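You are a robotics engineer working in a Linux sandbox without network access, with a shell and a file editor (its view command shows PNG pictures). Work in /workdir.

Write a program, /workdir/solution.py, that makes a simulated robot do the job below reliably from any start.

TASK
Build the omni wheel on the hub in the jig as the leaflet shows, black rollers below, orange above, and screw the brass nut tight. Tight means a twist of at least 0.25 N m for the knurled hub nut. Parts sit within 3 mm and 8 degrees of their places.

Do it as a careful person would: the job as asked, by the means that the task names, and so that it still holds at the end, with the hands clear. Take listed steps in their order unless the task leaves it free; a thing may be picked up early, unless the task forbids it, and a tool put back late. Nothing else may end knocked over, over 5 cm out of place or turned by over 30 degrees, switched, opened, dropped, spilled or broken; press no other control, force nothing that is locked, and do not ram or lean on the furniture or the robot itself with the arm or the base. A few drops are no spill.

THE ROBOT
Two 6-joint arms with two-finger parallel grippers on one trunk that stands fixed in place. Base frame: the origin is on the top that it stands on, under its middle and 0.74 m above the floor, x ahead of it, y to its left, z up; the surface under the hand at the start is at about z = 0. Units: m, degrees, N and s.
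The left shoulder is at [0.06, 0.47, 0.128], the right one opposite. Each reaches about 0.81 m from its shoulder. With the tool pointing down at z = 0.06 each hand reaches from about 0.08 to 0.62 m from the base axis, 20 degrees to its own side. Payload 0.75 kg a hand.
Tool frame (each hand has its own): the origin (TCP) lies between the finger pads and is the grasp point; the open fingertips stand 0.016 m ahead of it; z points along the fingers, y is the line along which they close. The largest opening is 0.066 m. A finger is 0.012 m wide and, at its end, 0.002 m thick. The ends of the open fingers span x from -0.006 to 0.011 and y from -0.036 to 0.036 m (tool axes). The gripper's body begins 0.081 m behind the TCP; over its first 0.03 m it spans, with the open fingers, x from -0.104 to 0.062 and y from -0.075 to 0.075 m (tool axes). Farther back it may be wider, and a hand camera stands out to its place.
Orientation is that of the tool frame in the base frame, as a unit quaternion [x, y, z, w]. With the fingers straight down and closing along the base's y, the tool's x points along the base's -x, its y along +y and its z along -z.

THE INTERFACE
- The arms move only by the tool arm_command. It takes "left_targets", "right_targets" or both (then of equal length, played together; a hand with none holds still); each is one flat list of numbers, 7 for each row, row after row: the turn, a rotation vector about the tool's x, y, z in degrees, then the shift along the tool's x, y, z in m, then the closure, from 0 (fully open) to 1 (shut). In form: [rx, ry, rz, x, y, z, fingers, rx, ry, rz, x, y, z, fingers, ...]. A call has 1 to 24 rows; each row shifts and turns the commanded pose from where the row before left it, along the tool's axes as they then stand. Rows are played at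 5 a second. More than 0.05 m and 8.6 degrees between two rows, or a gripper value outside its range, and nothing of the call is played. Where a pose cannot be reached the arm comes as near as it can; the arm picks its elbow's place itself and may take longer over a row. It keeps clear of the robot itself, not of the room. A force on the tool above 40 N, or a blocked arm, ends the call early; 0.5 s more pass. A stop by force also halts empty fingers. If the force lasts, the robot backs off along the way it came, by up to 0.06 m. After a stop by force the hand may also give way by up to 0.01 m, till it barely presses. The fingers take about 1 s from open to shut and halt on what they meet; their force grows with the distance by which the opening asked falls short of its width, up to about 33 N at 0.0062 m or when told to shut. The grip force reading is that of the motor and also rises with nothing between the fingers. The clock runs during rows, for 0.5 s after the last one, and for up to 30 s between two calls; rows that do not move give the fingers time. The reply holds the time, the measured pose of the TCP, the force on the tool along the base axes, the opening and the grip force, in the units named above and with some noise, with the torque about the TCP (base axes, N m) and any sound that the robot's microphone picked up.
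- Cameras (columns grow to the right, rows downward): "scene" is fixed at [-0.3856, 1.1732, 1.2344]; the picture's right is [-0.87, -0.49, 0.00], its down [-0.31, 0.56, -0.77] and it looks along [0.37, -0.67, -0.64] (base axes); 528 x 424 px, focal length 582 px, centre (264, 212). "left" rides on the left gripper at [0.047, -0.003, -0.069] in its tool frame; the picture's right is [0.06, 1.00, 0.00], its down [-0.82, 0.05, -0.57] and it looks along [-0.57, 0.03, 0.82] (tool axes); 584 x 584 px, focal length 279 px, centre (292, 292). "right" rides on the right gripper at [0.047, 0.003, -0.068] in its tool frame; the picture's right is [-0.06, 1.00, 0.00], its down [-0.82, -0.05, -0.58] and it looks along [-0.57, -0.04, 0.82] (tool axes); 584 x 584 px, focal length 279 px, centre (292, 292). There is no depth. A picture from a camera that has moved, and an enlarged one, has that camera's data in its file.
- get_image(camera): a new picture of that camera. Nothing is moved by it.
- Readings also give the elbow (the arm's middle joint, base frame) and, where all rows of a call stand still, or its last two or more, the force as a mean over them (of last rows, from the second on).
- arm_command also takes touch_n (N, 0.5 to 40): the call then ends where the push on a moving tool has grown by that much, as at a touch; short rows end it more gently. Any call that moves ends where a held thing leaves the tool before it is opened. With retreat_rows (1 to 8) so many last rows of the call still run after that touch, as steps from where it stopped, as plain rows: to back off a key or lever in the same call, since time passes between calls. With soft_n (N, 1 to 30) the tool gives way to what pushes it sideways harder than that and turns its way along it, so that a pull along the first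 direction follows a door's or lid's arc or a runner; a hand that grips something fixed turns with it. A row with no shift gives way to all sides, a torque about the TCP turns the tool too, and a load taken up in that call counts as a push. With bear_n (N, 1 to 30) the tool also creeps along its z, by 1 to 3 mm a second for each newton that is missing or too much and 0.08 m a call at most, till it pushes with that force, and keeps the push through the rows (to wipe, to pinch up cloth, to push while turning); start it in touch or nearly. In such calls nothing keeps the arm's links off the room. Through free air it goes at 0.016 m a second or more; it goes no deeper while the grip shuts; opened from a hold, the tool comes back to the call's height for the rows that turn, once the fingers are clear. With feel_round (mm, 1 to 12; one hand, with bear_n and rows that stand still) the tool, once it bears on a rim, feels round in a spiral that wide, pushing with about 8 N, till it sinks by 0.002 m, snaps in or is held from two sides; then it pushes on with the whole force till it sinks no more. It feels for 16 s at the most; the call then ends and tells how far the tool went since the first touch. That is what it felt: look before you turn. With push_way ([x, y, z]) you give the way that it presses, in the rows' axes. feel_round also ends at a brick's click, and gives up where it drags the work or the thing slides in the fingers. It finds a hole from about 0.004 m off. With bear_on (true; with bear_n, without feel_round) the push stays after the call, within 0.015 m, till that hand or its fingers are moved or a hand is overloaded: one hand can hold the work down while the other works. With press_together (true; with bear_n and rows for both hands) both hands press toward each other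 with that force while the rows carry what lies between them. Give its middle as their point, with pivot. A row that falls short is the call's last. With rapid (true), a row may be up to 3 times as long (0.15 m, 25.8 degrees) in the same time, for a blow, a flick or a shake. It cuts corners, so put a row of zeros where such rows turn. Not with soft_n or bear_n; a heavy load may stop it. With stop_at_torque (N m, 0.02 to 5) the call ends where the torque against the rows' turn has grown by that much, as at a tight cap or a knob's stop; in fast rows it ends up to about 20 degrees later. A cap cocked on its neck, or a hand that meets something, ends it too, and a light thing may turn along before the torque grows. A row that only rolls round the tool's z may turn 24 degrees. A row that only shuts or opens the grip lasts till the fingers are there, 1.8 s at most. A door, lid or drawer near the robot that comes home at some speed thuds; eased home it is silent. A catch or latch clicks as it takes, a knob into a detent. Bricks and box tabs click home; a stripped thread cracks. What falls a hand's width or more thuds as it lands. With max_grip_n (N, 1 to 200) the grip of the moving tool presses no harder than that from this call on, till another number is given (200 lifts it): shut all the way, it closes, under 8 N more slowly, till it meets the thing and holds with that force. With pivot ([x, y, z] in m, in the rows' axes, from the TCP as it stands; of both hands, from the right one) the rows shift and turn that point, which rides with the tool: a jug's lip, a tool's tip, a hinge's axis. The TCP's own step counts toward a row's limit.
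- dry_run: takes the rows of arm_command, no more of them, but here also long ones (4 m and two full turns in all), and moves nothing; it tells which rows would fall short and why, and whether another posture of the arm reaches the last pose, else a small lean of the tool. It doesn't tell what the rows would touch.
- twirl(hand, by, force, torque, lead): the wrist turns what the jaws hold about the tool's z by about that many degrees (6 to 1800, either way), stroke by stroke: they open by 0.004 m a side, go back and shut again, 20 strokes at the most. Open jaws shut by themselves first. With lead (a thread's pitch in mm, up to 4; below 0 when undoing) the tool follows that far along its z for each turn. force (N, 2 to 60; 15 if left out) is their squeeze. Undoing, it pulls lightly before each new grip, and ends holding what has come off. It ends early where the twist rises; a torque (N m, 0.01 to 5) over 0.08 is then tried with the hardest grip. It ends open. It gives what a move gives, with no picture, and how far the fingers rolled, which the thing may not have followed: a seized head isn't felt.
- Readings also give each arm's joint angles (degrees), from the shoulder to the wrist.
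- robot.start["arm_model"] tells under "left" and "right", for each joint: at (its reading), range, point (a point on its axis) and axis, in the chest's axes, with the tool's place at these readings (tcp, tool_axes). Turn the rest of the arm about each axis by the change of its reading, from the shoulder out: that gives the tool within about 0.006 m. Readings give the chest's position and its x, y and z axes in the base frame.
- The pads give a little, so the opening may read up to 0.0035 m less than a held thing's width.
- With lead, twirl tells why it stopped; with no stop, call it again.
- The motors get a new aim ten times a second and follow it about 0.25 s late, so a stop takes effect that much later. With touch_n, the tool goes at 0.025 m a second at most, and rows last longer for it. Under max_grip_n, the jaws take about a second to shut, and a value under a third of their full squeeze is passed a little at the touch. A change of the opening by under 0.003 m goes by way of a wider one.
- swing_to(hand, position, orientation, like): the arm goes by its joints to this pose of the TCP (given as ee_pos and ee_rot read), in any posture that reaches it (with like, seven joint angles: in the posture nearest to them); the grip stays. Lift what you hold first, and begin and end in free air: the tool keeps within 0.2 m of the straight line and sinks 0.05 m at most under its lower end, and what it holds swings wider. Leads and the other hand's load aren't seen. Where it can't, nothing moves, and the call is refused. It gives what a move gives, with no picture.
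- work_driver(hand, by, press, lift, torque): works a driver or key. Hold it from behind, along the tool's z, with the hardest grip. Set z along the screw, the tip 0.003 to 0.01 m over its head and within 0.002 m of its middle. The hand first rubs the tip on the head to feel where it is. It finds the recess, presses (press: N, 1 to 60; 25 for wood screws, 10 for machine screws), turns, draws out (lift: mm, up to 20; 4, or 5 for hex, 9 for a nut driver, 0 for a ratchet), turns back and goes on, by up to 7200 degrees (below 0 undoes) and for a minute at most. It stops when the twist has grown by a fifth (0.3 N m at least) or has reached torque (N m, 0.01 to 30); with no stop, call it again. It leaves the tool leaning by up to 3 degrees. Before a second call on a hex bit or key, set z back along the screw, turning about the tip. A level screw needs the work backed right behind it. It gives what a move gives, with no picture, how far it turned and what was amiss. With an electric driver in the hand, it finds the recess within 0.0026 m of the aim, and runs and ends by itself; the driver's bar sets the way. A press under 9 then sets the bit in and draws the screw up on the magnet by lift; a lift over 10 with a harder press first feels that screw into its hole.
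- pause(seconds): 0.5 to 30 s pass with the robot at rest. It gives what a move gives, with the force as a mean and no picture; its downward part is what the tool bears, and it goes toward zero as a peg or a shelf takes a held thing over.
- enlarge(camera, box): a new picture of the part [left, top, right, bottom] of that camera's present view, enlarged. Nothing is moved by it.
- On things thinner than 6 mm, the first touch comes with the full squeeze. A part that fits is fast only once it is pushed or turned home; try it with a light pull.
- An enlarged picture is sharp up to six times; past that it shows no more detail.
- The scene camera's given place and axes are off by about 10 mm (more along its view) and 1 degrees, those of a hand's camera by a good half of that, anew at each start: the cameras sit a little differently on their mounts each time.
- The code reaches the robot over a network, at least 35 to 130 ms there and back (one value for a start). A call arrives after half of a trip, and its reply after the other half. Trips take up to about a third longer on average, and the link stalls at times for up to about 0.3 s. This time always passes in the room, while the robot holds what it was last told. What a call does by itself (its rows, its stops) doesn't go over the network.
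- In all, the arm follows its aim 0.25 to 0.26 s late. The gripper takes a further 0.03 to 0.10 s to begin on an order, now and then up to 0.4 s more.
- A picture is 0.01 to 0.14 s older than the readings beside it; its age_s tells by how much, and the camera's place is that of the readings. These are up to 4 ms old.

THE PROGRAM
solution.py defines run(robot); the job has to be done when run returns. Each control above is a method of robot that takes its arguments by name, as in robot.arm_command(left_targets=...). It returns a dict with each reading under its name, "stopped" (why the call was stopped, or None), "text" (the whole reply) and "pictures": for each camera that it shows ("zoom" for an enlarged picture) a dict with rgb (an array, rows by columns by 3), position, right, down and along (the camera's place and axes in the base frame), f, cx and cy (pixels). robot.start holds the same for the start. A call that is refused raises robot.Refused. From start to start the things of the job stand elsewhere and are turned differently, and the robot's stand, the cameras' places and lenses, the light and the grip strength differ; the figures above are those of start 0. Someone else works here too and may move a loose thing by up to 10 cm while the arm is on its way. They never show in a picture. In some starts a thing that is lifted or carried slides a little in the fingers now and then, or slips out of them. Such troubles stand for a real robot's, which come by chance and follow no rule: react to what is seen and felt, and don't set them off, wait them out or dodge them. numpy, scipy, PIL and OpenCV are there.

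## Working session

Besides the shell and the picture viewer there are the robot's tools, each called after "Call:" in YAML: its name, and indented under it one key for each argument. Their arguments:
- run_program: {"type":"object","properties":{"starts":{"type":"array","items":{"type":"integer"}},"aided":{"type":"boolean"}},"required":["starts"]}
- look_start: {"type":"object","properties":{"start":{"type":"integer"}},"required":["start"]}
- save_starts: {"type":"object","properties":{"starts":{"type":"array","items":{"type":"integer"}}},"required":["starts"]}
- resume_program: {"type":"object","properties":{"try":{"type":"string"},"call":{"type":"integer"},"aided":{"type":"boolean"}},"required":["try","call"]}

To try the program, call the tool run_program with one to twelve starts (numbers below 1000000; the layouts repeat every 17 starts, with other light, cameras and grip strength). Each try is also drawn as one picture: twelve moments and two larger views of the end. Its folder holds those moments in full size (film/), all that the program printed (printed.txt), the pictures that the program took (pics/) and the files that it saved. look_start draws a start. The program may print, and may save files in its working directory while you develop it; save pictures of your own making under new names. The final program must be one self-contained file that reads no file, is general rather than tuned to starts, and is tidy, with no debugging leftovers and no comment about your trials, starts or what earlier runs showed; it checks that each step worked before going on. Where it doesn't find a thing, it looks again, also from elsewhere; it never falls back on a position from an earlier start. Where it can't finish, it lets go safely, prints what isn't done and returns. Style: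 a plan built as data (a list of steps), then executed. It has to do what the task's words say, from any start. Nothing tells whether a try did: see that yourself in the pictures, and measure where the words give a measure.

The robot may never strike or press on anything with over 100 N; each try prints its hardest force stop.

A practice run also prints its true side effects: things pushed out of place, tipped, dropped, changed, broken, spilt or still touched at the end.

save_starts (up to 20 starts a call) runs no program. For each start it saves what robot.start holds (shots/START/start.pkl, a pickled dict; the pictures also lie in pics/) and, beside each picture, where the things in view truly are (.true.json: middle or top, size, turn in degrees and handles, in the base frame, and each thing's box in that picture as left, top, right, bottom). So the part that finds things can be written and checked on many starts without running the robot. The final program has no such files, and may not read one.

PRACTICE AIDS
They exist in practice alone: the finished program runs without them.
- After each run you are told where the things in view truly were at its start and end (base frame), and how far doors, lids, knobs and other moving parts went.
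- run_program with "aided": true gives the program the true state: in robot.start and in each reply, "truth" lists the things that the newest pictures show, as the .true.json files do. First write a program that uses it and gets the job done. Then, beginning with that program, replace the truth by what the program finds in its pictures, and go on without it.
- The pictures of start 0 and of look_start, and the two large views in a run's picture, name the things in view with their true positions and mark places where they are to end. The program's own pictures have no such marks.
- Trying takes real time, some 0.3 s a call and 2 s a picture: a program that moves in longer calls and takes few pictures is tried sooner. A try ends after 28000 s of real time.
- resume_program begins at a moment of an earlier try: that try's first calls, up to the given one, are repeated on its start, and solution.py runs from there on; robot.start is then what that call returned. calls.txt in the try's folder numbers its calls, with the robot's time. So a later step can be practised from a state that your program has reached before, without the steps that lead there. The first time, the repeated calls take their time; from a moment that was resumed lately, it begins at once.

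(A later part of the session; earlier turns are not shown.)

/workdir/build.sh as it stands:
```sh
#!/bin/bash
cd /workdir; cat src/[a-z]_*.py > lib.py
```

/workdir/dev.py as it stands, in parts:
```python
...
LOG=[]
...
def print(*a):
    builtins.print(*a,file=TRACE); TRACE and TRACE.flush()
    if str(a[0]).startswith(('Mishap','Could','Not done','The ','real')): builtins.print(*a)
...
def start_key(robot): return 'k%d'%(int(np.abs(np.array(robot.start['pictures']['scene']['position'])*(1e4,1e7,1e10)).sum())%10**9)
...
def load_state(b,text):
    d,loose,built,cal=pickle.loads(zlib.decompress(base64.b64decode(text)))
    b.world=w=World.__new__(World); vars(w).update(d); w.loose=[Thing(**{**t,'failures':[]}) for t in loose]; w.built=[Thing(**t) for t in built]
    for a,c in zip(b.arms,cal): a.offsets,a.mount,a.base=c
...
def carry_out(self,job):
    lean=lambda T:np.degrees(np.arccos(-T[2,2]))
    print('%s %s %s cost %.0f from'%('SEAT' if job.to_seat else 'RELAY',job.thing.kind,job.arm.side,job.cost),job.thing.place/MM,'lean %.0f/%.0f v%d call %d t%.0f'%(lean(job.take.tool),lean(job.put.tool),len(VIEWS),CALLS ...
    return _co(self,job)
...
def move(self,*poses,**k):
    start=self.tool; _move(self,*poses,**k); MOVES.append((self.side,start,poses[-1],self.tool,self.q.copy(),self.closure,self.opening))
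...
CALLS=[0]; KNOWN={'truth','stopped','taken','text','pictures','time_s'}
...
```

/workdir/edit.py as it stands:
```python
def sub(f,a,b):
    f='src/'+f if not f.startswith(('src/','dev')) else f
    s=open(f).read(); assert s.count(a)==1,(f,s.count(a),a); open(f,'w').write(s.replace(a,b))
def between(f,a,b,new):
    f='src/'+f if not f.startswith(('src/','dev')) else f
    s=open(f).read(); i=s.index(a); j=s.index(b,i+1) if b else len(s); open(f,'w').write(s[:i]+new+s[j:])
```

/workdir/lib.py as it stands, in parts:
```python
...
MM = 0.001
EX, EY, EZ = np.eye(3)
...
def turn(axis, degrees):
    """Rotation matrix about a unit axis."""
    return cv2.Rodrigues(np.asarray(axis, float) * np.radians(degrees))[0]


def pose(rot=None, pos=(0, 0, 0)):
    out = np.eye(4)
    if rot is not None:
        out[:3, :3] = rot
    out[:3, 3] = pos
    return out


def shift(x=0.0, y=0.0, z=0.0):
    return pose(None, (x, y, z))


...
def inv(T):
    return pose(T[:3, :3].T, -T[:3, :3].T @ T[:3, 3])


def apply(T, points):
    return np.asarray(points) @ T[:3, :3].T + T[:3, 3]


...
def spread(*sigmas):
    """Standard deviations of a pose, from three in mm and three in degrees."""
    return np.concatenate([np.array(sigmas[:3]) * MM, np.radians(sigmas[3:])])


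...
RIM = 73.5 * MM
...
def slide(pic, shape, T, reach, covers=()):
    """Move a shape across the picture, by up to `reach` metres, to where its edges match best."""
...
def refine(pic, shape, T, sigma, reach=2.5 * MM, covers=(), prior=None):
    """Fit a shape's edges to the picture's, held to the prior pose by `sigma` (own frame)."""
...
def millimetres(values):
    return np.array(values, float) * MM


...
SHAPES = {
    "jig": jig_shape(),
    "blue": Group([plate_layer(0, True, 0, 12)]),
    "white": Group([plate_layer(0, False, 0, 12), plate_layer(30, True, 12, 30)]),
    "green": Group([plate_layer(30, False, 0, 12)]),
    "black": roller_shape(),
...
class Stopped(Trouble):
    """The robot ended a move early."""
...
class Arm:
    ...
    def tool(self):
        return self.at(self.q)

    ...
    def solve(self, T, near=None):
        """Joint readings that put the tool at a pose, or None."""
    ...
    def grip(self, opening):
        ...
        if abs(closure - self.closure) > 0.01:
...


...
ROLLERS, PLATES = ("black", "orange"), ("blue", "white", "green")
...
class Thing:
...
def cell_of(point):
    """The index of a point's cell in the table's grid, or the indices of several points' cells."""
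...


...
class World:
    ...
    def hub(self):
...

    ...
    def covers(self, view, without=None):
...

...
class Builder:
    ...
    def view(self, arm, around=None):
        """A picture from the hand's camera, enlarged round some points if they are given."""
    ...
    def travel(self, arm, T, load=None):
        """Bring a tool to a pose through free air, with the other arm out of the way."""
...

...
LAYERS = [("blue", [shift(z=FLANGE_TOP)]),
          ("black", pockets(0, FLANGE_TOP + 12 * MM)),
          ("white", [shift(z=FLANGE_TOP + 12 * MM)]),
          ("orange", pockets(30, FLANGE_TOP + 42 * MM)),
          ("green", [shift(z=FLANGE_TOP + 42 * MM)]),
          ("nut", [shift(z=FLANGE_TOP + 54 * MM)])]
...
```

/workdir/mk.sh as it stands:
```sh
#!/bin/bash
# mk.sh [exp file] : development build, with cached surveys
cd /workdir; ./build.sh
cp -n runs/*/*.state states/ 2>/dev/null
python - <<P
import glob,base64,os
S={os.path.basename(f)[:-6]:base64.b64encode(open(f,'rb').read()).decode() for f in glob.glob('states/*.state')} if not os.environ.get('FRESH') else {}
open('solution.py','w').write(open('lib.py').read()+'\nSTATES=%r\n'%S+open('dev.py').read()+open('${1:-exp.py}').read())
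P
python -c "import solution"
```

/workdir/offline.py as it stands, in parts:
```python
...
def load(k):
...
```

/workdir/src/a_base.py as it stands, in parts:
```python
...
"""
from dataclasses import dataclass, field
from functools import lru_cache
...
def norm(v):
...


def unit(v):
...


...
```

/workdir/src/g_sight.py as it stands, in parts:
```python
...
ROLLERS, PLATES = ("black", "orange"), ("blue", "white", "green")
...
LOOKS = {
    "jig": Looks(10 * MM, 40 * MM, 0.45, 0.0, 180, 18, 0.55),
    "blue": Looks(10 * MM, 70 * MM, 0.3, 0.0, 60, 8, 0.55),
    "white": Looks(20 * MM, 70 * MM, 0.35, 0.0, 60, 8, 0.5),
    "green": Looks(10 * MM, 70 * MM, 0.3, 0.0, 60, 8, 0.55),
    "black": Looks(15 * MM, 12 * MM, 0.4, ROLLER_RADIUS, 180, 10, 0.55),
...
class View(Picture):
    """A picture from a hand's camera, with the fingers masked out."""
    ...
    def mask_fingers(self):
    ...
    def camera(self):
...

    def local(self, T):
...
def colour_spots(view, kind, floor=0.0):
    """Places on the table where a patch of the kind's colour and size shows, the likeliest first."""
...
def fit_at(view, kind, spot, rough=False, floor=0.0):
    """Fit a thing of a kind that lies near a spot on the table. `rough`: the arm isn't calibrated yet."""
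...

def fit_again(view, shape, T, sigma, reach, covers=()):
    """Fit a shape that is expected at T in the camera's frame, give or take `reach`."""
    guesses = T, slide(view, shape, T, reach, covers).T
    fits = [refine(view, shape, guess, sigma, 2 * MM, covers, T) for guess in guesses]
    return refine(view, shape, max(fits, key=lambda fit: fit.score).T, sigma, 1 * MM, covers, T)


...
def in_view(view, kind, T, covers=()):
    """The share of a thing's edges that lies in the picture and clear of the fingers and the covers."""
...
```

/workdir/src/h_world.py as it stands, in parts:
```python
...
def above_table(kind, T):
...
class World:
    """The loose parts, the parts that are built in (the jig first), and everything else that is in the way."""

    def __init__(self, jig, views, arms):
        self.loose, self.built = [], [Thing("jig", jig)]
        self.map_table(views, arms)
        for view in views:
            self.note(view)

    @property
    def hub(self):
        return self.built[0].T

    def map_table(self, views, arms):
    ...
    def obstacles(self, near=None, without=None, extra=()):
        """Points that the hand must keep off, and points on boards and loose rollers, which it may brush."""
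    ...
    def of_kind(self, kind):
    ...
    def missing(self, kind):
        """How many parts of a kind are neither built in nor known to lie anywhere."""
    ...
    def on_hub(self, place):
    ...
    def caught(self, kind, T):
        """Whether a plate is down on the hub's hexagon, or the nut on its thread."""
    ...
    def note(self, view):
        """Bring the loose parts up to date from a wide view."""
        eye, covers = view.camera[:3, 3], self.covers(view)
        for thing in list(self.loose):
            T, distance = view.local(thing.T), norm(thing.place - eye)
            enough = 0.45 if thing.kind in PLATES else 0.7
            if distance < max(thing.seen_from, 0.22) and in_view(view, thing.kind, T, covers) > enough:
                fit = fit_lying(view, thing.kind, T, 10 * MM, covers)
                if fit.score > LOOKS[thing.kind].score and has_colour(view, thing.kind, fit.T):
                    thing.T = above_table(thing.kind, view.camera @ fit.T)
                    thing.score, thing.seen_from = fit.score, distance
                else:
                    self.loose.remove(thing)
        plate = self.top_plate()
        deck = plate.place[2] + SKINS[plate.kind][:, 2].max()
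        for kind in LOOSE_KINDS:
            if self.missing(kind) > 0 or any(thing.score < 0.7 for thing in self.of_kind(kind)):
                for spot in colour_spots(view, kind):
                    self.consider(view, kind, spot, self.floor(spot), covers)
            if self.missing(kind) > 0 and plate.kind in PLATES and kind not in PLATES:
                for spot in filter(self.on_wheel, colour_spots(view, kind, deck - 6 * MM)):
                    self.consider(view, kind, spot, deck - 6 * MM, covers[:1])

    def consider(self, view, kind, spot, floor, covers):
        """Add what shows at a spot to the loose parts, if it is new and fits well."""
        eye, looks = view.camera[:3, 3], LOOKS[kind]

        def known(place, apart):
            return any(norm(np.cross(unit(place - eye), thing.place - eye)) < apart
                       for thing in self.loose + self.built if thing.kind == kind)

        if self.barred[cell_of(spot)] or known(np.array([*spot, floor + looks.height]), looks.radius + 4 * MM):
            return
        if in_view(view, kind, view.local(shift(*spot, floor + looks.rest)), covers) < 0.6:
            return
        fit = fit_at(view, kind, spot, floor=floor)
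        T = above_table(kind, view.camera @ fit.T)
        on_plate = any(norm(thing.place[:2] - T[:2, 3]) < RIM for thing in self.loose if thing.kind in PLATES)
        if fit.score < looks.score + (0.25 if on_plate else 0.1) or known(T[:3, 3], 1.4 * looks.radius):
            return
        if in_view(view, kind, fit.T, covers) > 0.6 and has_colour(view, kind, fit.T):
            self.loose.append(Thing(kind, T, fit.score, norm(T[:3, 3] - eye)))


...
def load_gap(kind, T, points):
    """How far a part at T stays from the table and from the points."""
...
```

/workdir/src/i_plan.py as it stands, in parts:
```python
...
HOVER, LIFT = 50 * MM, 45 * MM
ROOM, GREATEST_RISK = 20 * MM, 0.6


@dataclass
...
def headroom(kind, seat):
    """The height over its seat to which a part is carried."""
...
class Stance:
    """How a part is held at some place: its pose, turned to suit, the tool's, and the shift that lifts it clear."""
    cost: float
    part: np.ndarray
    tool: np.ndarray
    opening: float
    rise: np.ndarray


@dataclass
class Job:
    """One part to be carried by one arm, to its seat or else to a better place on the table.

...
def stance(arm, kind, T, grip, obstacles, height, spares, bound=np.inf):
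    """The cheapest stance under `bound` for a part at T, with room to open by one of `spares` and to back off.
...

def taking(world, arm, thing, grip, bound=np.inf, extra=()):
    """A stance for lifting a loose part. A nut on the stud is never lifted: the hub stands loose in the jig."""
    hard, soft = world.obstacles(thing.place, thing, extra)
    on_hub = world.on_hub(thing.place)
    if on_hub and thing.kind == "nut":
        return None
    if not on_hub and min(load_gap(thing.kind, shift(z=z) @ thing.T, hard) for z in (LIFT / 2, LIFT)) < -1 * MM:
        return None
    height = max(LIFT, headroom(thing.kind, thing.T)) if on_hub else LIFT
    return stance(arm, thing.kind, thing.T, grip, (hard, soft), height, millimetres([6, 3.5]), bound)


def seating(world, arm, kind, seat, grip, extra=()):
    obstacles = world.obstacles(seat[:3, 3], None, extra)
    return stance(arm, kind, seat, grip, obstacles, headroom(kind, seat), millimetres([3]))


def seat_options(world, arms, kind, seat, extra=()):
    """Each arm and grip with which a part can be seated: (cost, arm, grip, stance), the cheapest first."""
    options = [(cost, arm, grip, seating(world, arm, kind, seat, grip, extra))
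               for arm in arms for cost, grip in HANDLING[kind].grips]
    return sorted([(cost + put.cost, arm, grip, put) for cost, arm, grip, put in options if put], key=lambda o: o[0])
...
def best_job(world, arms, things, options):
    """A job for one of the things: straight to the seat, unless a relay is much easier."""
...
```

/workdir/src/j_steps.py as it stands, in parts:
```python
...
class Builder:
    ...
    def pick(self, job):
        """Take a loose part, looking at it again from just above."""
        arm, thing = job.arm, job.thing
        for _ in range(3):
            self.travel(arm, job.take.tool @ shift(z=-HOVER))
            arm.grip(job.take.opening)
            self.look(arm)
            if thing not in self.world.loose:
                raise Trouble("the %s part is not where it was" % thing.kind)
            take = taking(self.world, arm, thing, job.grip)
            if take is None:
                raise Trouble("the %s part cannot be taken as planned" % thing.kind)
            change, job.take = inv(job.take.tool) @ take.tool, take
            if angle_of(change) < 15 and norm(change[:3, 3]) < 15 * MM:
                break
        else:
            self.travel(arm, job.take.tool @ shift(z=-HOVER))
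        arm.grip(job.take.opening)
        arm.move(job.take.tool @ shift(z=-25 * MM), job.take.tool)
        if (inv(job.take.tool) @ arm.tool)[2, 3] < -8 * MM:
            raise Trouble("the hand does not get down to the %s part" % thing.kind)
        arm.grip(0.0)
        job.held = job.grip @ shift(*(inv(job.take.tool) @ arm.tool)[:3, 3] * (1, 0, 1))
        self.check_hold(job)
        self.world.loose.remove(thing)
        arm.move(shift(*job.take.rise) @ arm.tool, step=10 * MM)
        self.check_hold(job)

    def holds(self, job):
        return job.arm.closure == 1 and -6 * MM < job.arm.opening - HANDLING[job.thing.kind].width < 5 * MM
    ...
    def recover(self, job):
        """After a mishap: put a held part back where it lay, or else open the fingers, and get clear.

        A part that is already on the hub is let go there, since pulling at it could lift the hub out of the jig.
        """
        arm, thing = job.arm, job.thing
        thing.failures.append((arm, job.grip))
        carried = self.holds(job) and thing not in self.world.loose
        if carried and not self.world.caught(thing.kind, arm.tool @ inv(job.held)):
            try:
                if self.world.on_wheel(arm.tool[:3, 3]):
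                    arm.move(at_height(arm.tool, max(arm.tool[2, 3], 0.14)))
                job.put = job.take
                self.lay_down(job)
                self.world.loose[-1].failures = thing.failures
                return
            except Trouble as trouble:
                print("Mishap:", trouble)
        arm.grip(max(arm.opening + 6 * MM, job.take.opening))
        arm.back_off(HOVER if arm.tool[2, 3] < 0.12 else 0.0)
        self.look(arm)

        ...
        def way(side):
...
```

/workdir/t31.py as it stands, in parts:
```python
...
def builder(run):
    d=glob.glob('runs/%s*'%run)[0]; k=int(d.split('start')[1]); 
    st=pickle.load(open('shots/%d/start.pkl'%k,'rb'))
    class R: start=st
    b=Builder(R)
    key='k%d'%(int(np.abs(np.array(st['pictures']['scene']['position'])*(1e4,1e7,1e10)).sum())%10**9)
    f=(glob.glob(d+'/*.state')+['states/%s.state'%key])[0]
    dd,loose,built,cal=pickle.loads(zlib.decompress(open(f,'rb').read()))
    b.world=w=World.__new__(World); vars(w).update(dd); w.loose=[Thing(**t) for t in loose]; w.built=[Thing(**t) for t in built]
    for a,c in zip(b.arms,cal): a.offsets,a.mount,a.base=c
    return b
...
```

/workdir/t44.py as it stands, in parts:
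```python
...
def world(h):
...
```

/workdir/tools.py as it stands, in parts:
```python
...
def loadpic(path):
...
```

Call:
resume_program:
  try: "032_start13"
  call: 375
  aided: true

```text
start 13: the program ran to its end; ended at 673 s after 14 calls; force stops 2, the hardest at 50 N; side effects: none; picture: runs/033_start13/film.png
truly, at the start (base frame, m): slotted plate middle [0.164, 0.22, 0.006], turned -116.0 degrees; middle plate middle [0.252, -0.089, 0.015], turned -92.0 degrees; cover plate middle [0.429, -0.099, 0.006], turned -97.0 degrees; wheel roller middle [0.344, 0.255, 0.013], turned 2.0 degrees; wheel roller middle [0.309, 0.45, 0.022], turned -93.0 degrees; wheel roller middle [0.313, 0.279, 0.013], turned -145.0 degrees; wheel roller middle [0.191, 0.545, 0.013], turned -108.0 degrees; wheel roller middle [0.475, 0.245, 0.013], turned -41.0 degrees; wheel roller middle [0.428, 0.312, 0.013], turned 34.0 degrees; wheel roller middle [0.474, -0.281, 0.013], turned -1.0 degrees; wheel roller middle [0.291, -0.362, 0.013], turned -111.0 degrees; wheel roller middle [0.211, 0.042, 0.013], turned -114.0 degrees; wheel roller middle [0.16, -0.336, 0.013], turned -99.0 degrees; wheel roller middle [0.562, -0.25, 0.013], turned -149.0 degrees; wheel roller middle [0.419, -0.397, 0.013], turned 53.0 degrees; knurled hub nut middle [0.451, 0.041, 0.007], turned 87.0 degrees
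truly, at the end (base frame, m): slotted plate middle [0.33, 0.09, 0.043], turned -89.0 degrees; middle plate middle [0.28, -0.054, 0.015], turned 17.0 degrees; cover plate middle [0.445, 0.038, 0.03], turned -111.0 degrees; wheel roller middle [0.404, 0.255, 0.013], turned -8.0 degrees; wheel roller middle [0.331, 0.027, 0.045], turned 1.0 degrees; wheel roller middle [0.275, 0.12, 0.049], turned 61.0 degrees; wheel roller middle [0.386, 0.06, 0.042], turned 61.0 degrees; wheel roller middle [0.475, 0.245, 0.013], turned -41.0 degrees; wheel roller middle [0.424, 0.311, 0.013], turned 38.0 degrees; wheel roller middle [0.247, 0.095, 0.013], turned 62.0 degrees; wheel roller middle [0.365, 0.137, 0.06], turned -28.0 degrees; wheel roller middle [0.165, -0.073, 0.013], turned -153.0 degrees; wheel roller middle [0.381, 0.09, 0.058], turned 70.0 degrees; wheel roller middle [0.116, 0.066, 0.013], turned -82.0 degrees; wheel roller middle [0.514, -0.044, 0.013], turned 88.0 degrees; knurled hub nut middle [0.446, 0.051, 0.007], turned 98.0 degrees
start [ 48.9  54.   34.9  15.3  76.6 123.2] [436.7  34.2  75.8] F [-16.3, -17.8, -3.0] T [0.3, -0.15, -0.12] 661.8 
swing [ 48.   41.9  28.7  14.9  95.1 127.8] [408.9 -10.8 224.7] F [-1.0, -1.6, -6.8] T [0.31, -0.1, -0.04] 662.9 
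[('slotted plate', [0.33, 0.09, 0.043], -89.0, 3), ('middle plate', [0.28, -0.054, 0.015], 17.0, 0), ('cover plate', [0.445, 0.038, 0.03], -111.0, 20), ('knurled hub nut', [0.446, 0.051, 0.007], 98.0, 0)]
back [ 49.   53.9  34.9  15.2  76.5 122.9] [436.7  34.8  76.6] F [2.9, 3.0, 5.2] T [-0.34, 0.04, 0.07] 664.2 
swing [ 47.9  41.7  29.1  15.   94.9 127.9] [409.4 -11.4 224.5] F [0.6, 0.9, -6.8] T [0.27, -0.12, -0.03] 665.4 
[('slotted plate', [0.33, 0.09, 0.043], -89.0, 3), ('middle plate', [0.28, -0.054, 0.015], 17.0, 0), ('cover plate', [0.445, 0.038, 0.03], -111.0, 20), ('knurled hub nut', [0.446, 0.051, 0.007], 98.0, 0)]
back [ 49.   53.9  35.   15.2  76.5 122.9] [436.7  34.6  76.7] F [2.7, 3.4, 3.7] T [-0.3, 0.09, 0.08] 666.6 
row [ 48.9  53.3  34.8  15.   78.5 123.8] [433.5  30.1  83.1] F [5.7, 6.2, -5.4] T [0.3, -0.12, -0.06] 667.4 
row [ 48.8  51.7  34.1  15.1  80.9 124.1] [430.2  26.  102.1] F [1.1, 1.3, -6.6] T [0.12, -0.3, -0.08] 668.1 
row [ 48.8  49.6  34.   15.1  82.4 124.6] [427.7  22.6 124.4] F [10.2, 14.0, -1.3] T [0.17, -0.3, -0.08] 668.9 
row [ 48.8  48.3  33.6  15.   84.7 125.1] [423.4  17.6 139.1] F [0.3, 0.4, -7.1] T [0.25, -0.3, -0.11] 669.7 
row [ 48.6  47.3  31.6  14.9  87.8 126.2] [420.5  12.  158. ] F [1.0, 1.4, -6.7] T [0.33, -0.16, -0.07] 670.5 
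row [ 48.5  45.1  31.5  14.9  89.5 126.5] [416.9   5.5 179.6] F [9.7, 12.7, 0.3] T [0.32, -0.22, -0.09] 671.2 
row [ 48.3  43.   31.8  14.8  91.  126.7] [413.2  -1.3 198.3] F [14.5, 17.6, 2.6] T [0.29, -0.23, -0.06] 672.0 
row [ 48.1  42.8  28.6  15.   95.3 127.9] [408.2  -9.2 216.3] F [-2.9, -4.0, -6.8] T [0.28, -0.13, -0.04] 672.8
```

```bash
cd /workdir; export OMP_NUM_THREADS=1 OPENBLAS_NUM_THREADS=1; cat t30.py | head -30; python - <<'P'
from edit import *
sub('g_sight.py','''def fit_again(view''','''def fit_leaning(view, kind, spot, covers):
    """Fit a plate whose colour shows at a spot and that leans on something, with its low edge on the table."""
    shape, eye, height = SHAPES[kind], view.camera[:3, 3], LOOKS[kind].height
    guesses = []
    for tilt, toward, yaw in product((12, 24, 36), range(0, 360, 45), range(0, 60, 10)):
        rot = turn(turn(EZ, toward) @ EX, tilt) @ turn(EZ, yaw)
        rise = RIM * np.sin(np.radians(tilt)) / (eye[2] - height)
        place = rise * eye + (1 - rise) * np.array([*spot, height]) - height * rot[:, 2]
        guesses.append(slide(view, shape, view.local(pose(rot, place)), 35 * MM, covers))
    guesses.sort(key=lambda guess: -guess.score)
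    sigma = spread(20, 20, 20, 8, 8, 10)
    fits = [refine(view, shape, guess.T, sigma, 4 * MM, covers) for guess in guesses[:6]]
    return fit_again(view, shape, max(fits, key=lambda fit: fit.score).T, sigma, 3 * MM, covers)


def fit_again(view''')
P
./build.sh; cat > t51.py <<'P'
from t31 import *
import time,re
def views(run,b,nos):
    d=glob.glob('runs/%s*'%run)[0]; LOG,VIEWS=pickle.load(open(d+'/log.pkl','rb'))
    fs=sorted((f for f in glob.glob(d+'/pics/*.png') if not f.split('/')[-1].startswith('000') and 'scene' not in f),key=lambda f:int(f.split('/')[-1].split('_')[0]))
    assert len(fs)==len(VIEWS),(len(fs),len(VIEWS))
    for n in nos:
        side,op,mount,cam=VIEWS[n]; arm=b.arms[side=='right']; arm.opening=op; arm.q=arm.solve(cam@inv(mount))
        if arm.q is None: continue
        v=View(loadpic(fs[n]),arm).mask_fingers(); v.no=n; yield v
if __name__=='__main__':
    np.set_printoptions(precision=0,suppress=True,linewidth=200)
    b=builder('031_start14'); w=b.world
    for kind,seats in LAYERS[:2]: w.built+=[Thing(kind,w.hub@s) for s in seats]
    for v in views('032_start14',b,range(42,76)):
        for spot in colour_spots(v,'white'):
            if w.barred[cell_of(spot)]: continue
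            cov=w.covers(v); iv=in_view(v,'white',v.local(shift(*spot,0)),cov)
            if iv<0.5: continue
            t=time.time(); f0=fit_at(v,'white',spot); f=fit_leaning(v,'white',spot,cov); T=v.camera@f.T
            print(v.no,spot*1000,'iv %.2f flat %.2f lean %.2f'%(iv,f0.score,f.score),apply(T,(0,0,.015))*1000,'tilt %.0f iv %.2f %.1fs'%(np.degrees(np.arccos(T[2,2])),in_view(v,'white',f.T,cov),time.time()-t))
P
python t51.py
```

```text
from show import *
class A: pass
class Run:
    def __init__(s,name):
        s.d=glob.glob('runs/%s*'%name)[0]; s.LOG,s.VIEWS=pickle.load(open(s.d+'/log.pkl','rb'))
        s.fs=sorted(f for f in glob.glob(s.d+'/pics/*.png') if not f.split('/')[-1].startswith('000'))
    def pic(s,n):
        p=Picture(loadpic(s.fs[n])); p.arm=A(); p.arm.mount=s.VIEWS[n][2]; p.opening=s.VIEWS[n][1]; p.camera=s.VIEWS[n][3]; return View.mask_fingers(p)
    def fits(s,n): return [(l[1],l[2],l[3],l[4],[(SHAPES[c],t) for c,t in l[6]]) for l in s.LOG if l[0]==n]
    def im(s,n,up=1): return draw(s.pic(n),[(SHAPES[f[0]],f[2],f[4]) for f in s.fits(n)],up)
if __name__=='__main__':
    ims=[]
    for name,n in (('019_start1',40),('019_start2',37),('019_start1',48),('019_start0',76),('019_start0',77),('019_start0',79)):
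        r=Run(name); print(len(r.fs),len(r.VIEWS)); ims.append(cv2.resize(r.im(n),(584,584)))
    montage(ims,3,'tmp/m1.png')
42 [378. -36.] iv 0.81 flat 0.21 lean 0.82 [365. -38.  42.] tilt 24 iv 0.85 5.0s
43 [387.   3.] iv 0.59 flat 0.23 lean 0.27 [368. -27.  37.] tilt 39 iv 0.53 4.8s
44 [378. -42.] iv 0.88 flat 0.25 lean 0.72 [364. -36.  42.] tilt 25 iv 0.75 4.0s
45 [366. -54.] iv 0.64 flat 0.34 lean 0.46 [342. -25.  91.] tilt 40 iv 0.47 3.9s
46 [384. -66.] iv 0.98 flat 0.31 lean 0.61 [361. -23.  70.] tilt 36 iv 0.97 4.2s
47 [360. -30.] iv 0.81 flat 0.25 lean 0.70 [362. -36.  44.] tilt 25 iv 0.61 4.5s
50 [375. -63.] iv 0.83 flat 0.38 lean 0.54 [344. -21.  66.] tilt 34 iv 0.85 4.6s
51 [-114. -276.] iv 0.75 flat 0.06 lean 0.07 [ -87. -279.   46.] tilt 26 iv 0.71 4.3s
52 [-120.  267.] iv 0.59 flat 0.08 lean 0.12 [-73. 271.  69.] tilt 38 iv 0.49 4.4s
53 [ 384. -597.] iv 0.76 flat 0.03 lean 0.05 [ 360. -538.   56.] tilt 37 iv 0.85 5.1s
54 [729. 474.] iv 1.00 flat 0.15 lean 0.60 [663. 471.  39.] tilt 28 iv 1.00 4.9s
55 [ 720. -426.] iv 0.97 flat 0.09 lean 0.54 [ 660. -403.   57.] tilt 38 iv 1.00 5.0s
56 [717. 474.] iv 0.93 flat 0.12 lean 0.61 [656. 453.  60.] tilt 37 iv 0.92 4.4s
57 [ 555. -591.] iv 0.90 flat 0.09 lean 0.13 [ 559. -591.   63.] tilt 12 iv 0.90 4.7s
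57 [ 219. -600.] iv 0.97 flat 0.03 lean 0.06 [ 206. -550.   58.] tilt 42 iv 0.86 5.0s
59 [ 747. -153.] iv 0.88 flat 0.14 lean 0.42 [689. -86.  27.] tilt 22 iv 1.00 5.5s
60 [381. -60.] iv 0.98 flat 0.34 lean 0.42 [371. -38.  72.] tilt 38 iv 1.00 4.3s
61 [420. -75.] iv 0.90 flat 0.29 lean 0.61 [372. -22.  67.] tilt 36 iv 0.68 3.7s
63 [375. -54.] iv 0.80 flat 0.39 lean 0.50 [341.  -9.  71.] tilt 33 iv 1.00 4.1s
65 [366. -33.] iv 0.95 flat 0.27 lean 0.72 [362. -37.  44.] tilt 25 iv 0.93 5.0s
68 [-108. -135.] iv 0.76 flat 0.05 lean 0.06 [ -65. -150.   39.] tilt 26 iv 0.81 3.9s
69 [726. 543.] iv 1.00 flat 0.15 lean 0.53 [684. 543.  28.] tilt 29 iv 1.00 4.7s
71 [ 720. -285.] iv 1.00 flat 0.11 lean 0.39 [ 704. -246.   26.] tilt 35 iv 1.00 4.9s
72 [741. 429.] iv 0.97 flat 0.12 lean 0.58 [666. 445.  52.] tilt 37 iv 0.92 5.3s
74 [-120. -312.] iv 0.90 flat 0.04 lean 0.07 [ -93. -312.   62.] tilt 37 iv 0.76 4.9s
74 [-96.   9.] iv 1.00 flat 0.17 lean 0.31 [-39. -55.  57.] tilt 36 iv 1.00 5.1s
74 [-108. -126.] iv 0.66 flat 0.07 lean 0.11 [ -58. -163.   42.] tilt 41 iv 0.80 4.8s
75 [ 240. -597.] iv 0.88 flat 0.04 lean 0.05 [ 243. -586.   44.] tilt 39 iv 0.80 5.2s
```

```bash
cd /workdir; export OMP_NUM_THREADS=1 OPENBLAS_NUM_THREADS=1; python - <<'P'
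from edit import *
between('g_sight.py','def fit_leaning','    guesses.sort','''def fit_fallen(view, kind, spot, floor, covers):
    """Fit a plate whose colour shows at a spot. It may lean on something, with its low edge on the floor given."""
    shape, eye, height = SHAPES[kind], view.camera[:3, 3], LOOKS[kind].height
    guesses = []
    for (tilt, about), yaw in product([(0, 0), *product((12, 24, 36), range(0, 360, 45))], range(0, 60, 10)):
        rot = turn(turn(EZ, about) @ EX, tilt) @ turn(EZ, yaw)
        nearer = RIM * np.sin(np.radians(tilt)) / (eye[2] - floor - height)
        place = nearer * eye + (1 - nearer) * np.array([*spot, floor + height]) - height * rot[:, 2]
        guesses.append(slide(view, shape, view.local(pose(rot, place)), 35 * MM, covers))
''')
sub('h_world.py','''        self.loose, self.built = [], [Thing("jig", jig)]
''','''        self.loose, self.built, self.fallen = [], [Thing("jig", jig)], set()
''')
sub('h_world.py','''    """The loose parts, the parts that are built in (the jig first), and everything else that is in the way."""
''','''    """The loose parts, the parts that are built in (the jig first), and everything else that is in the way.

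    `fallen` holds the kinds of which a part has left the fingers unplanned.
    """
''')
sub('h_world.py','''            if self.missing(kind) > 0 and plate.kind in PLATES and kind not in PLATES:
                for spot in filter(self.on_wheel, colour_spots(view, kind, deck - 6 * MM)):
                    self.consider(view, kind, spot, deck - 6 * MM, covers[:1])
''','''            if self.missing(kind) > 0 and plate.kind in PLATES:
                floor = deck + (10 * MM if kind in PLATES else -6 * MM)
                for spot in filter(self.on_wheel, colour_spots(view, kind, floor)):
                    self.consider(view, kind, spot, floor, covers[:1])
''')
between('h_world.py','        fit = fit_at(view, kind, spot, floor=floor)','        if in_view(view, kind, fit.T, covers) > 0.6 and','''        fit, least = fit_at(view, kind, spot, floor=floor), looks.score + 0.1
        if kind in PLATES and kind in self.fallen and fit.score < 0.7 and self.ground[cell_of(spot)]:
            fit, least = fit_fallen(view, kind, spot, floor, covers), 0.66
        T = above_table(kind, view.camera @ fit.T)
        on_plate = any(norm(thing.place[:2] - T[:2, 3]) < RIM for thing in self.loose if thing.kind in PLATES)
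        if fit.score < least + 0.15 * on_plate or known(T[:3, 3], 1.4 * looks.radius) or self.caught(kind, T):
            return
''')
sub('i_plan.py','''    """How a part is held at some place: its pose, turned to suit, the tool's, and the shift that lifts it clear."""
    cost: float
    part: np.ndarray
    tool: np.ndarray
    opening: float
    rise: np.ndarray
''','''    """How a part is held at some place: its pose, turned to suit, the tool's, and the shift that lifts it clear.

    A part that lies under the wheel's rim has to be drawn `aside` first.
    """
    cost: float
    part: np.ndarray
    tool: np.ndarray
    opening: float
    rise: np.ndarray
    aside: np.ndarray = None
''')
between('i_plan.py','def taking(','def seating','''def taking(world, arm, thing, grip, bound=np.inf, extra=()):
    """A stance for lifting a loose part. A nut on the stud is never lifted: the hub stands loose in the jig."""
    kind, (hard, soft) = thing.kind, world.obstacles(thing.place, thing, extra)

    def fitting(height, bound):
        return stance(arm, kind, thing.T, grip, (hard, soft), height, millimetres([6, 3.5]), bound)

    def room(aside):
        return min(load_gap(kind, shift(*aside + z * EZ) @ thing.T, hard) for z in (LIFT / 2, LIFT))

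    if world.on_hub(thing.place):
        return None if kind == "nut" else fitting(max(LIFT, headroom(kind, thing.T)), bound)
    if room(np.zeros(3)) >= -1 * MM:
        return fitting(LIFT, bound)
    outward = unit((thing.place - world.hub[:3, 3]) * (1, 1, 0))
    aside = next((step * outward for step in millimetres([15, 30, 50]) if room(step * outward) > 3 * MM), None)
    take = None if aside is None else fitting(LIFT, bound - ASIDE_COST)
    return take and replace(take, cost=take.cost + ASIDE_COST, aside=aside)


''')
sub('i_plan.py','ROOM, GREATEST_RISK = 20 * MM, 0.6\n','ROOM, GREATEST_RISK = 20 * MM, 0.6\nASIDE_COST = 25\n')
sub('a_base.py','import dataclass, field','import dataclass, field, replace')
sub('j_steps.py','''        self.world.loose.remove(thing)
        arm.move(shift(*job.take.rise)''','''        self.world.loose.remove(thing)
        if job.take.aside is not None:
            arm.move(shift(z=4 * MM) @ arm.tool, shift(*job.take.aside + 4 * MM * EZ) @ arm.tool)
            job.take.part = shift(*job.take.aside) @ job.take.part
        arm.move(shift(*job.take.rise)''')
sub('j_steps.py','''        arm.grip(max(arm.opening + 6 * MM, job.take.opening))
''','''        if thing not in self.world.loose:
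            self.world.fallen.add(thing.kind)
        arm.grip(max(arm.opening + 6 * MM, job.take.opening))
''')
sub('dev.py',"vars(w).update(d);","vars(w).update(d); w.fallen=set();")
P
sed -i 's/vars(w).update(dd);/vars(w).update(dd); w.fallen=set();/' t31.py; ./build.sh; cat > t52.py <<'P'
from t51 import *
np.set_printoptions(precision=0,suppress=True,linewidth=200)
def report(b,kind,seat):
    w=b.world; t=time.time()
    j=best_job(w,b.arms,w.of_kind(kind),seat_options(w,b.arms,kind,w.hub@seat))
    print('job',j and (j.arm.side,j.to_seat,round(j.cost),j.take.aside,'lean %.0f'%np.degrees(np.arccos(-j.take.tool[2,2]))),'%.1fs'%(time.time()-t))
for run,base,n,kind,nos in (('032_start14','031_start14',2,'white',range(42,50)),('032_start12','031_start12',4,'green',range(80,100))):
    b=builder(base); w=b.world
    for k,seats in LAYERS[:n]: w.built+=[Thing(k,w.hub@s) for s in seats]
    w.loose=[t for t in w.loose if t.kind in [k for k,_ in LAYERS[n+1:]]]; w.fallen={kind}
    for v in views(run,b,nos):
        t=time.time(); w.note(v); print(v.no,[(th.place*1000,round(th.score,2),round(np.degrees(np.arccos(th.T[2,2])))) for th in w.of_kind(kind)],'%.1fs'%(time.time()-t))
        if w.of_kind(kind) and v.no>nos[0]+2: break
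    report(b,kind,LAYERS[n][1][0])
P
python t52.py; grep -n "search green" runs/032_start12/trace.txt | head -2
```

```text
42 [(array([364., -32.,  28.]), 0.82, 24)] 7.4s
43 [(array([364., -32.,  28.]), 0.82, 24)] 0.1s
44 [(array([364., -32.,  28.]), 0.82, 24)] 2.2s
45 [(array([364., -32.,  28.]), 0.82, 24)] 1.3s
job ('right', True, 5, None, 'lean 21') 0.6s
80 [] 0.1s
81 [] 0.9s
82 [] 0.8s
83 [] 0.1s
84 [] 0.1s
85 [] 0.1s
86 [(array([ 368., -208.,    1.]), 0.88, 0)] 0.5s
job ('right', True, 3, None, 'lean 8') 0.7s
115:  search green v89-92 missing 0
117:  search green v94-96 missing 0
```

```bash
cd /workdir; export OMP_NUM_THREADS=1 OPENBLAS_NUM_THREADS=1; sed -i 's/range(80,100)/range(88,100)/; s/^for run,base,n,kind,nos in (.*),(.032_start12/for run,base,n,kind,nos in (("032_start12/; s/"032_start12./"032_start12"/; s/range(88,100))):/range(88,100)),):/' t52.py; python t52.py; cat > exp_drop.py <<'P'

DROPPED=[]; _carry=Builder.carry
def carry(self,job):
    kind,arm=job.thing.kind,job.arm
    if DROPPED.count(kind)<(2 if kind in ROLLERS else 1) and job.to_seat:
        DROPPED.append(kind)
        rng=np.random.default_rng(int(start_key(self.robot)[1:])+len(DROPPED)+SEED)
        away=unit((arm.tool[:3,3]-self.world.hub[:3,3])*(1,1,0))*rng.uniform(0.02,0.11 if kind in PLATES else 0.06)
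        self.travel(arm,shift(*away+job.put.rise+10*MM*EZ)@job.put.part@job.held,(kind,job.held))
        print('TEST drop',kind,'at',((arm.tool@inv(job.held))[:3,3]-self.world.hub[:3,3])/MM,'call',CALLS[0])
        arm.grip(arm.opening+10*MM); arm.grip(0.0)
        r=self.robot.get_image(camera='scene')
        name={'blue':'slotted','white':'middle','green':'cover','nut':'knurled'}.get(kind,'wheel roller')
        for t in r.get('truth',[]):
            off=np.array(t['centre'])-self.world.hub[:3,3]
            if t['name'].startswith(name) and (kind not in ROLLERS or norm(off[:2])<0.16): print('     true',t['name'],off*1000,'r %.0f'%(norm(off[:2])*1000),t.get('tilt'))
        raise Stopped('test drop of the %s part'%kind)
    _carry(self,job)
Builder.carry=carry
SEED=0
def succeeds(builder,name,method,arguments):
    try: method(builder,*arguments); return True
    except Trouble as t: print('Could not',name,t); return False
P
./mk.sh exp_drop.py
```

```text
88 [] 0.1s
89 [] 0.1s
90 [] 0.1s
91 [] 0.9s
92 [(array([ 361., -147.,    0.]), 0.88, 0)] 0.4s
job ('right', True, 29, array([ 0., -0.,  0.]), 'lean 8') 0.7s
```

Call:
run_program:
  starts: [3,10,13,15]
  aided: true

```text
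start 3: the program ran to its end; ended at 953 s after 523 calls; force stops 0; side effects: none; picture: runs/034_start3/film.png
truly, at the start (base frame, m): slotted plate middle [0.179, 0.275, 0.006], turned -16.0 degrees; middle plate middle [0.137, 0.026, 0.015], turned 0.0 degrees; cover plate middle [0.581, -0.131, 0.006], turned -104.0 degrees; wheel roller middle [0.349, 0.312, 0.013], turned 113.0 degrees; wheel roller middle [0.461, 0.317, 0.013], turned -31.0 degrees; wheel roller middle [0.411, 0.582, 0.013], turned 30.0 degrees; wheel roller middle [0.472, 0.245, 0.013], turned -59.0 degrees; wheel roller middle [0.383, 0.171, 0.013], turned 61.0 degrees; wheel roller middle [0.478, 0.437, 0.013], turned 117.0 degrees; wheel roller middle [0.06, -0.272, 0.013], turned 40.0 degrees; wheel roller middle [0.329, -0.4, 0.013], turned 84.0 degrees; wheel roller middle [0.305, -0.046, 0.013], turned 91.0 degrees; wheel roller middle [0.446, -0.365, 0.013], turned -84.0 degrees; wheel roller middle [0.132, -0.277, 0.013], turned -39.0 degrees; wheel roller middle [0.425, -0.013, 0.013], turned -69.0 degrees; knurled hub nut middle [0.47, 0.516, 0.007], turned -81.0 degrees
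truly, at the end (base frame, m): slotted plate middle [0.33, 0.09, 0.041], turned 27.0 degrees; middle plate middle [0.33, 0.09, 0.062], turned 27.0 degrees; cover plate middle [0.33, 0.09, 0.083], turned 26.0 degrees; wheel roller middle [0.332, 0.152, 0.044], turned -3.0 degrees; wheel roller middle [0.277, 0.123, 0.044], turned -123.0 degrees; wheel roller middle [0.383, 0.055, 0.044], turned -122.0 degrees; wheel roller middle [0.328, 0.027, 0.044], turned 177.0 degrees; wheel roller middle [0.386, 0.119, 0.044], turned -62.0 degrees; wheel roller middle [0.274, 0.061, 0.044], turned -63.0 degrees; wheel roller middle [0.296, 0.038, 0.074], turned 147.0 degrees; wheel roller middle [0.357, 0.033, 0.074], turned 27.0 degrees; wheel roller middle [0.302, 0.146, 0.074], turned -153.0 degrees; wheel roller middle [0.364, 0.143, 0.074], turned -33.0 degrees; wheel roller middle [0.393, 0.087, 0.074], turned 87.0 degrees; wheel roller middle [0.267, 0.094, 0.074], turned -93.0 degrees; knurled hub nut middle [0.33, 0.09, 0.096], turned 114.0 degrees
Mishap: test drop of the blue part
Mishap: the black part is not where it was
Mishap: test drop of the black part
Mishap: test drop of the black part
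Mishap: test drop of the white part
Mishap: test drop of the orange part
Mishap: test drop of the orange part
Mishap: test drop of the green part
Mishap: test drop of the nut part
The nut is down and took a twist of 0.50 N m.
The wheel is built and the nut is tight.
real 1367 s

start 10: the program ran to its end; ended at 627 s after 334 calls; force stops 0; side effects: none; picture: runs/034_start10/film.png
truly, at the start (base frame, m): slotted plate middle [0.188, 0.254, 0.006], turned 105.0 degrees; middle plate middle [0.158, 0.05, 0.015], turned -30.0 degrees; cover plate middle [0.494, -0.099, 0.006], turned -172.0 degrees; wheel roller middle [0.416, 0.428, 0.017], turned -16.0 degrees; wheel roller middle [0.344, 0.327, 0.013], turned 149.0 degrees; wheel roller middle [0.253, 0.616, 0.013], turned -76.0 degrees; wheel roller middle [0.467, 0.284, 0.013], turned 110.0 degrees; wheel roller middle [0.469, 0.361, 0.013], turned -25.0 degrees; wheel roller middle [0.377, 0.151, 0.014], turned 25.0 degrees; wheel roller middle [0.092, -0.198, 0.013], turned -30.0 degrees; wheel roller middle [0.355, -0.398, 0.013], turned 101.0 degrees; wheel roller middle [0.51, -0.23, 0.013], turned 133.0 degrees; wheel roller middle [0.195, -0.163, 0.013], turned -35.0 degrees; wheel roller middle [0.447, -0.308, 0.013], turned -101.0 degrees; wheel roller middle [0.123, -0.31, 0.013], turned -101.0 degrees; knurled hub nut middle [0.422, 0.215, 0.007], turned -101.0 degrees
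truly, at the end (base frame, m): slotted plate middle [0.33, 0.09, 0.041], turned 149.0 degrees; middle plate middle [0.158, 0.05, 0.015], turned -30.0 degrees; cover plate middle [0.494, -0.099, 0.006], turned -172.0 degrees; wheel roller middle [0.329, 0.027, 0.044], turned 180.0 degrees; wheel roller middle [0.327, 0.175, 0.013], turned -180.0 degrees; wheel roller middle [0.331, 0.153, 0.044], turned 179.0 degrees; wheel roller middle [0.276, 0.121, 0.044], turned -121.0 degrees; wheel roller middle [0.275, 0.06, 0.044], turned 119.0 degrees; wheel roller middle [0.318, 0.208, 0.019], turned 175.0 degrees; wheel roller middle [0.092, -0.198, 0.013], turned -30.0 degrees; wheel roller middle [0.355, -0.398, 0.013], turned 101.0 degrees; wheel roller middle [0.51, -0.23, 0.013], turned 133.0 degrees; wheel roller middle [0.195, -0.163, 0.013], turned -35.0 degrees; wheel roller middle [0.447, -0.308, 0.013], turned -101.0 degrees; wheel roller middle [0.123, -0.31, 0.013], turned -101.0 degrees; knurled hub nut middle [0.422, 0.215, 0.007], turned -101.0 degrees
Mishap: test drop of the blue part
Mishap: test drop of the black part
Mishap: test drop of the black part
Mishap: the black part is not where it was
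Mishap: the black part is not where it was
Mishap: the black part is not where it was
Mishap: the black part is not where it was
Mishap: the black part is not where it was
Mishap: the black part is not where it was
Mishap: the black part is not where it was
Mishap: the black part is not where it was
Mishap: the black part is not where it was
Could not put in the black roller (5 of 6) the black part could not be put in
Not done: put in the black roller (5 of 6); put in the black roller (6 of 6); check the black rollers; put in the white plate (1 of 1); put in the orange roller (1 of 6); put in the orange roller (2 of 6); put in the orange roller (3 of 6); put in the orange roller (4 of 6); put in the orange roller (5 of 6); put in the orange roller (6 of 6); check the orange rollers; put in the green plate (1 of 1); put in the nut (1 of 1); screw the nut tight.
real 745 s

start 13: the program ran to its end; ended at 1229 s after 776 calls; force stops 0; side effects: none; picture: runs/034_start13/film.png
truly, at the start (base frame, m): slotted plate middle [0.164, 0.22, 0.006], turned -116.0 degrees; middle plate middle [0.252, -0.089, 0.015], turned -92.0 degrees; cover plate middle [0.429, -0.099, 0.006], turned -97.0 degrees; wheel roller middle [0.344, 0.255, 0.013], turned 2.0 degrees; wheel roller middle [0.309, 0.45, 0.022], turned -93.0 degrees; wheel roller middle [0.313, 0.279, 0.013], turned -145.0 degrees; wheel roller middle [0.191, 0.545, 0.013], turned -108.0 degrees; wheel roller middle [0.475, 0.245, 0.013], turned -41.0 degrees; wheel roller middle [0.428, 0.312, 0.013], turned 34.0 degrees; wheel roller middle [0.474, -0.281, 0.013], turned -1.0 degrees; wheel roller middle [0.291, -0.362, 0.013], turned -111.0 degrees; wheel roller middle [0.211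, 0.042, 0.013], turned -114.0 degrees; wheel roller middle [0.16, -0.336, 0.013], turned -99.0 degrees; wheel roller middle [0.562, -0.25, 0.013], turned -149.0 degrees; wheel roller middle [0.419, -0.397, 0.013], turned 53.0 degrees; knurled hub nut middle [0.451, 0.041, 0.007], turned 87.0 degrees
truly, at the end (base frame, m): slotted plate middle [0.33, 0.09, 0.041], turned -31.0 degrees; middle plate middle [0.33, 0.09, 0.064], turned 149.0 degrees; cover plate middle [0.33, 0.09, 0.085], turned -90.0 degrees; wheel roller middle [0.331, 0.153, 0.044], turned -180.0 degrees; wheel roller middle [0.276, 0.122, 0.044], turned -121.0 degrees; wheel roller middle [0.275, 0.06, 0.045], turned 119.0 degrees; wheel roller middle [0.381, 0.119, 0.049], turned 118.0 degrees; wheel roller middle [0.384, 0.058, 0.044], turned 59.0 degrees; wheel roller middle [0.33, 0.027, 0.044], turned -1.0 degrees; wheel roller middle [0.297, 0.035, 0.075], turned -31.0 degrees; wheel roller middle [0.361, 0.144, 0.078], turned -30.0 degrees; wheel roller middle [0.299, 0.144, 0.076], turned -151.0 degrees; wheel roller middle [0.393, 0.09, 0.077], turned 89.0 degrees; wheel roller middle [0.267, 0.09, 0.075], turned -90.0 degrees; wheel roller middle [0.361, 0.035, 0.076], turned 30.0 degrees; knurled hub nut middle [0.355, 0.082, 0.105], turned 22.0 degrees
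Mishap: test drop of the blue part
Mishap: test drop of the black part
Mishap: the black part is not where it was
Mishap: test drop of the black part
Mishap: the black part is not where it was
Mishap: test drop of the white part
Mishap: the orange part is not where it was
Mishap: test drop of the orange part
Mishap: test drop of the orange part
Mishap: test drop of the green part
Mishap: test drop of the nut part
Could not put in the nut (1 of 1) the nut part could not be put in
Not done: put in the nut (1 of 1); screw the nut tight.
real 1636 s

start 15: the program ran to its end; ended at 388 s after 149 calls; force stops 0; side effects: none; picture: runs/034_start15/film.png
truly, at the start (base frame, m): slotted plate middle [0.386, 0.139, 0.006], turned -12.0 degrees; middle plate middle [0.159, -0.045, 0.015], turned -89.0 degrees; cover plate middle [0.451, -0.229, 0.006], turned -87.0 degrees; wheel roller middle [0.195, 0.29, 0.021], turned 19.0 degrees; wheel roller middle [0.461, 0.414, 0.013], turned -75.0 degrees; wheel roller middle [0.483, 0.309, 0.013], turned 96.0 degrees; wheel roller middle [0.385, 0.478, 0.013], turned -122.0 degrees; wheel roller middle [0.395, 0.29, 0.015], turned -158.0 degrees; wheel roller middle [0.231, 0.446, 0.013], turned 155.0 degrees; wheel roller middle [0.092, -0.253, 0.021], turned -45.0 degrees; wheel roller middle [0.569, -0.269, 0.013], turned -74.0 degrees; wheel roller middle [0.191, -0.185, 0.021], turned 90.0 degrees; wheel roller middle [0.358, -0.39, 0.013], turned 102.0 degrees; wheel roller middle [0.284, -0.45, 0.013], turned 98.0 degrees; wheel roller middle [0.476, -0.4, 0.013], turned 69.0 degrees; knurled hub nut middle [0.4, -0.026, 0.007], turned -108.0 degrees
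truly, at the end (base frame, m): slotted plate middle [0.351, 0.03, 0.063], turned -161.0 degrees; middle plate middle [0.159, -0.045, 0.015], turned -89.0 degrees; cover plate middle [0.451, -0.229, 0.006], turned -87.0 degrees; wheel roller middle [0.195, 0.29, 0.021], turned 19.0 degrees; wheel roller middle [0.461, 0.414, 0.013], turned -75.0 degrees; wheel roller middle [0.483, 0.309, 0.013], turned 96.0 degrees; wheel roller middle [0.385, 0.478, 0.013], turned -122.0 degrees; wheel roller middle [0.395, 0.29, 0.015], turned -158.0 degrees; wheel roller middle [0.231, 0.446, 0.013], turned 155.0 degrees; wheel roller middle [0.092, -0.253, 0.021], turned -45.0 degrees; wheel roller middle [0.569, -0.269, 0.013], turned -74.0 degrees; wheel roller middle [0.191, -0.185, 0.021], turned 90.0 degrees; wheel roller middle [0.358, -0.39, 0.013], turned 102.0 degrees; wheel roller middle [0.284, -0.45, 0.013], turned 98.0 degrees; wheel roller middle [0.476, -0.4, 0.013], turned 69.0 degrees; knurled hub nut middle [0.425, -0.351, 0.007], turned -60.0 degrees
Mishap: test drop of the blue part
Could not put in the blue plate (1 of 1) the blue part could not be put in
Not done: put in the blue plate (1 of 1); put in the black roller (1 of 6); put in the black roller (2 of 6); put in the black roller (3 of 6); put in the black roller (4 of 6); put in the black roller (5 of 6); put in the black roller (6 of 6); check the black rollers; put in the white plate (1 of 1); put in the orange roller (1 of 6); put in the orange roller (2 of 6); put in the orange roller (3 of 6); put in the orange roller (4 of 6); put in the orange roller (5 of 6); put in the orange roller (6 of 6); check the orange rollers; put in the green plate (1 of 1); put in the nut (1 of 1); screw the nut tight.
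real 417 s
```

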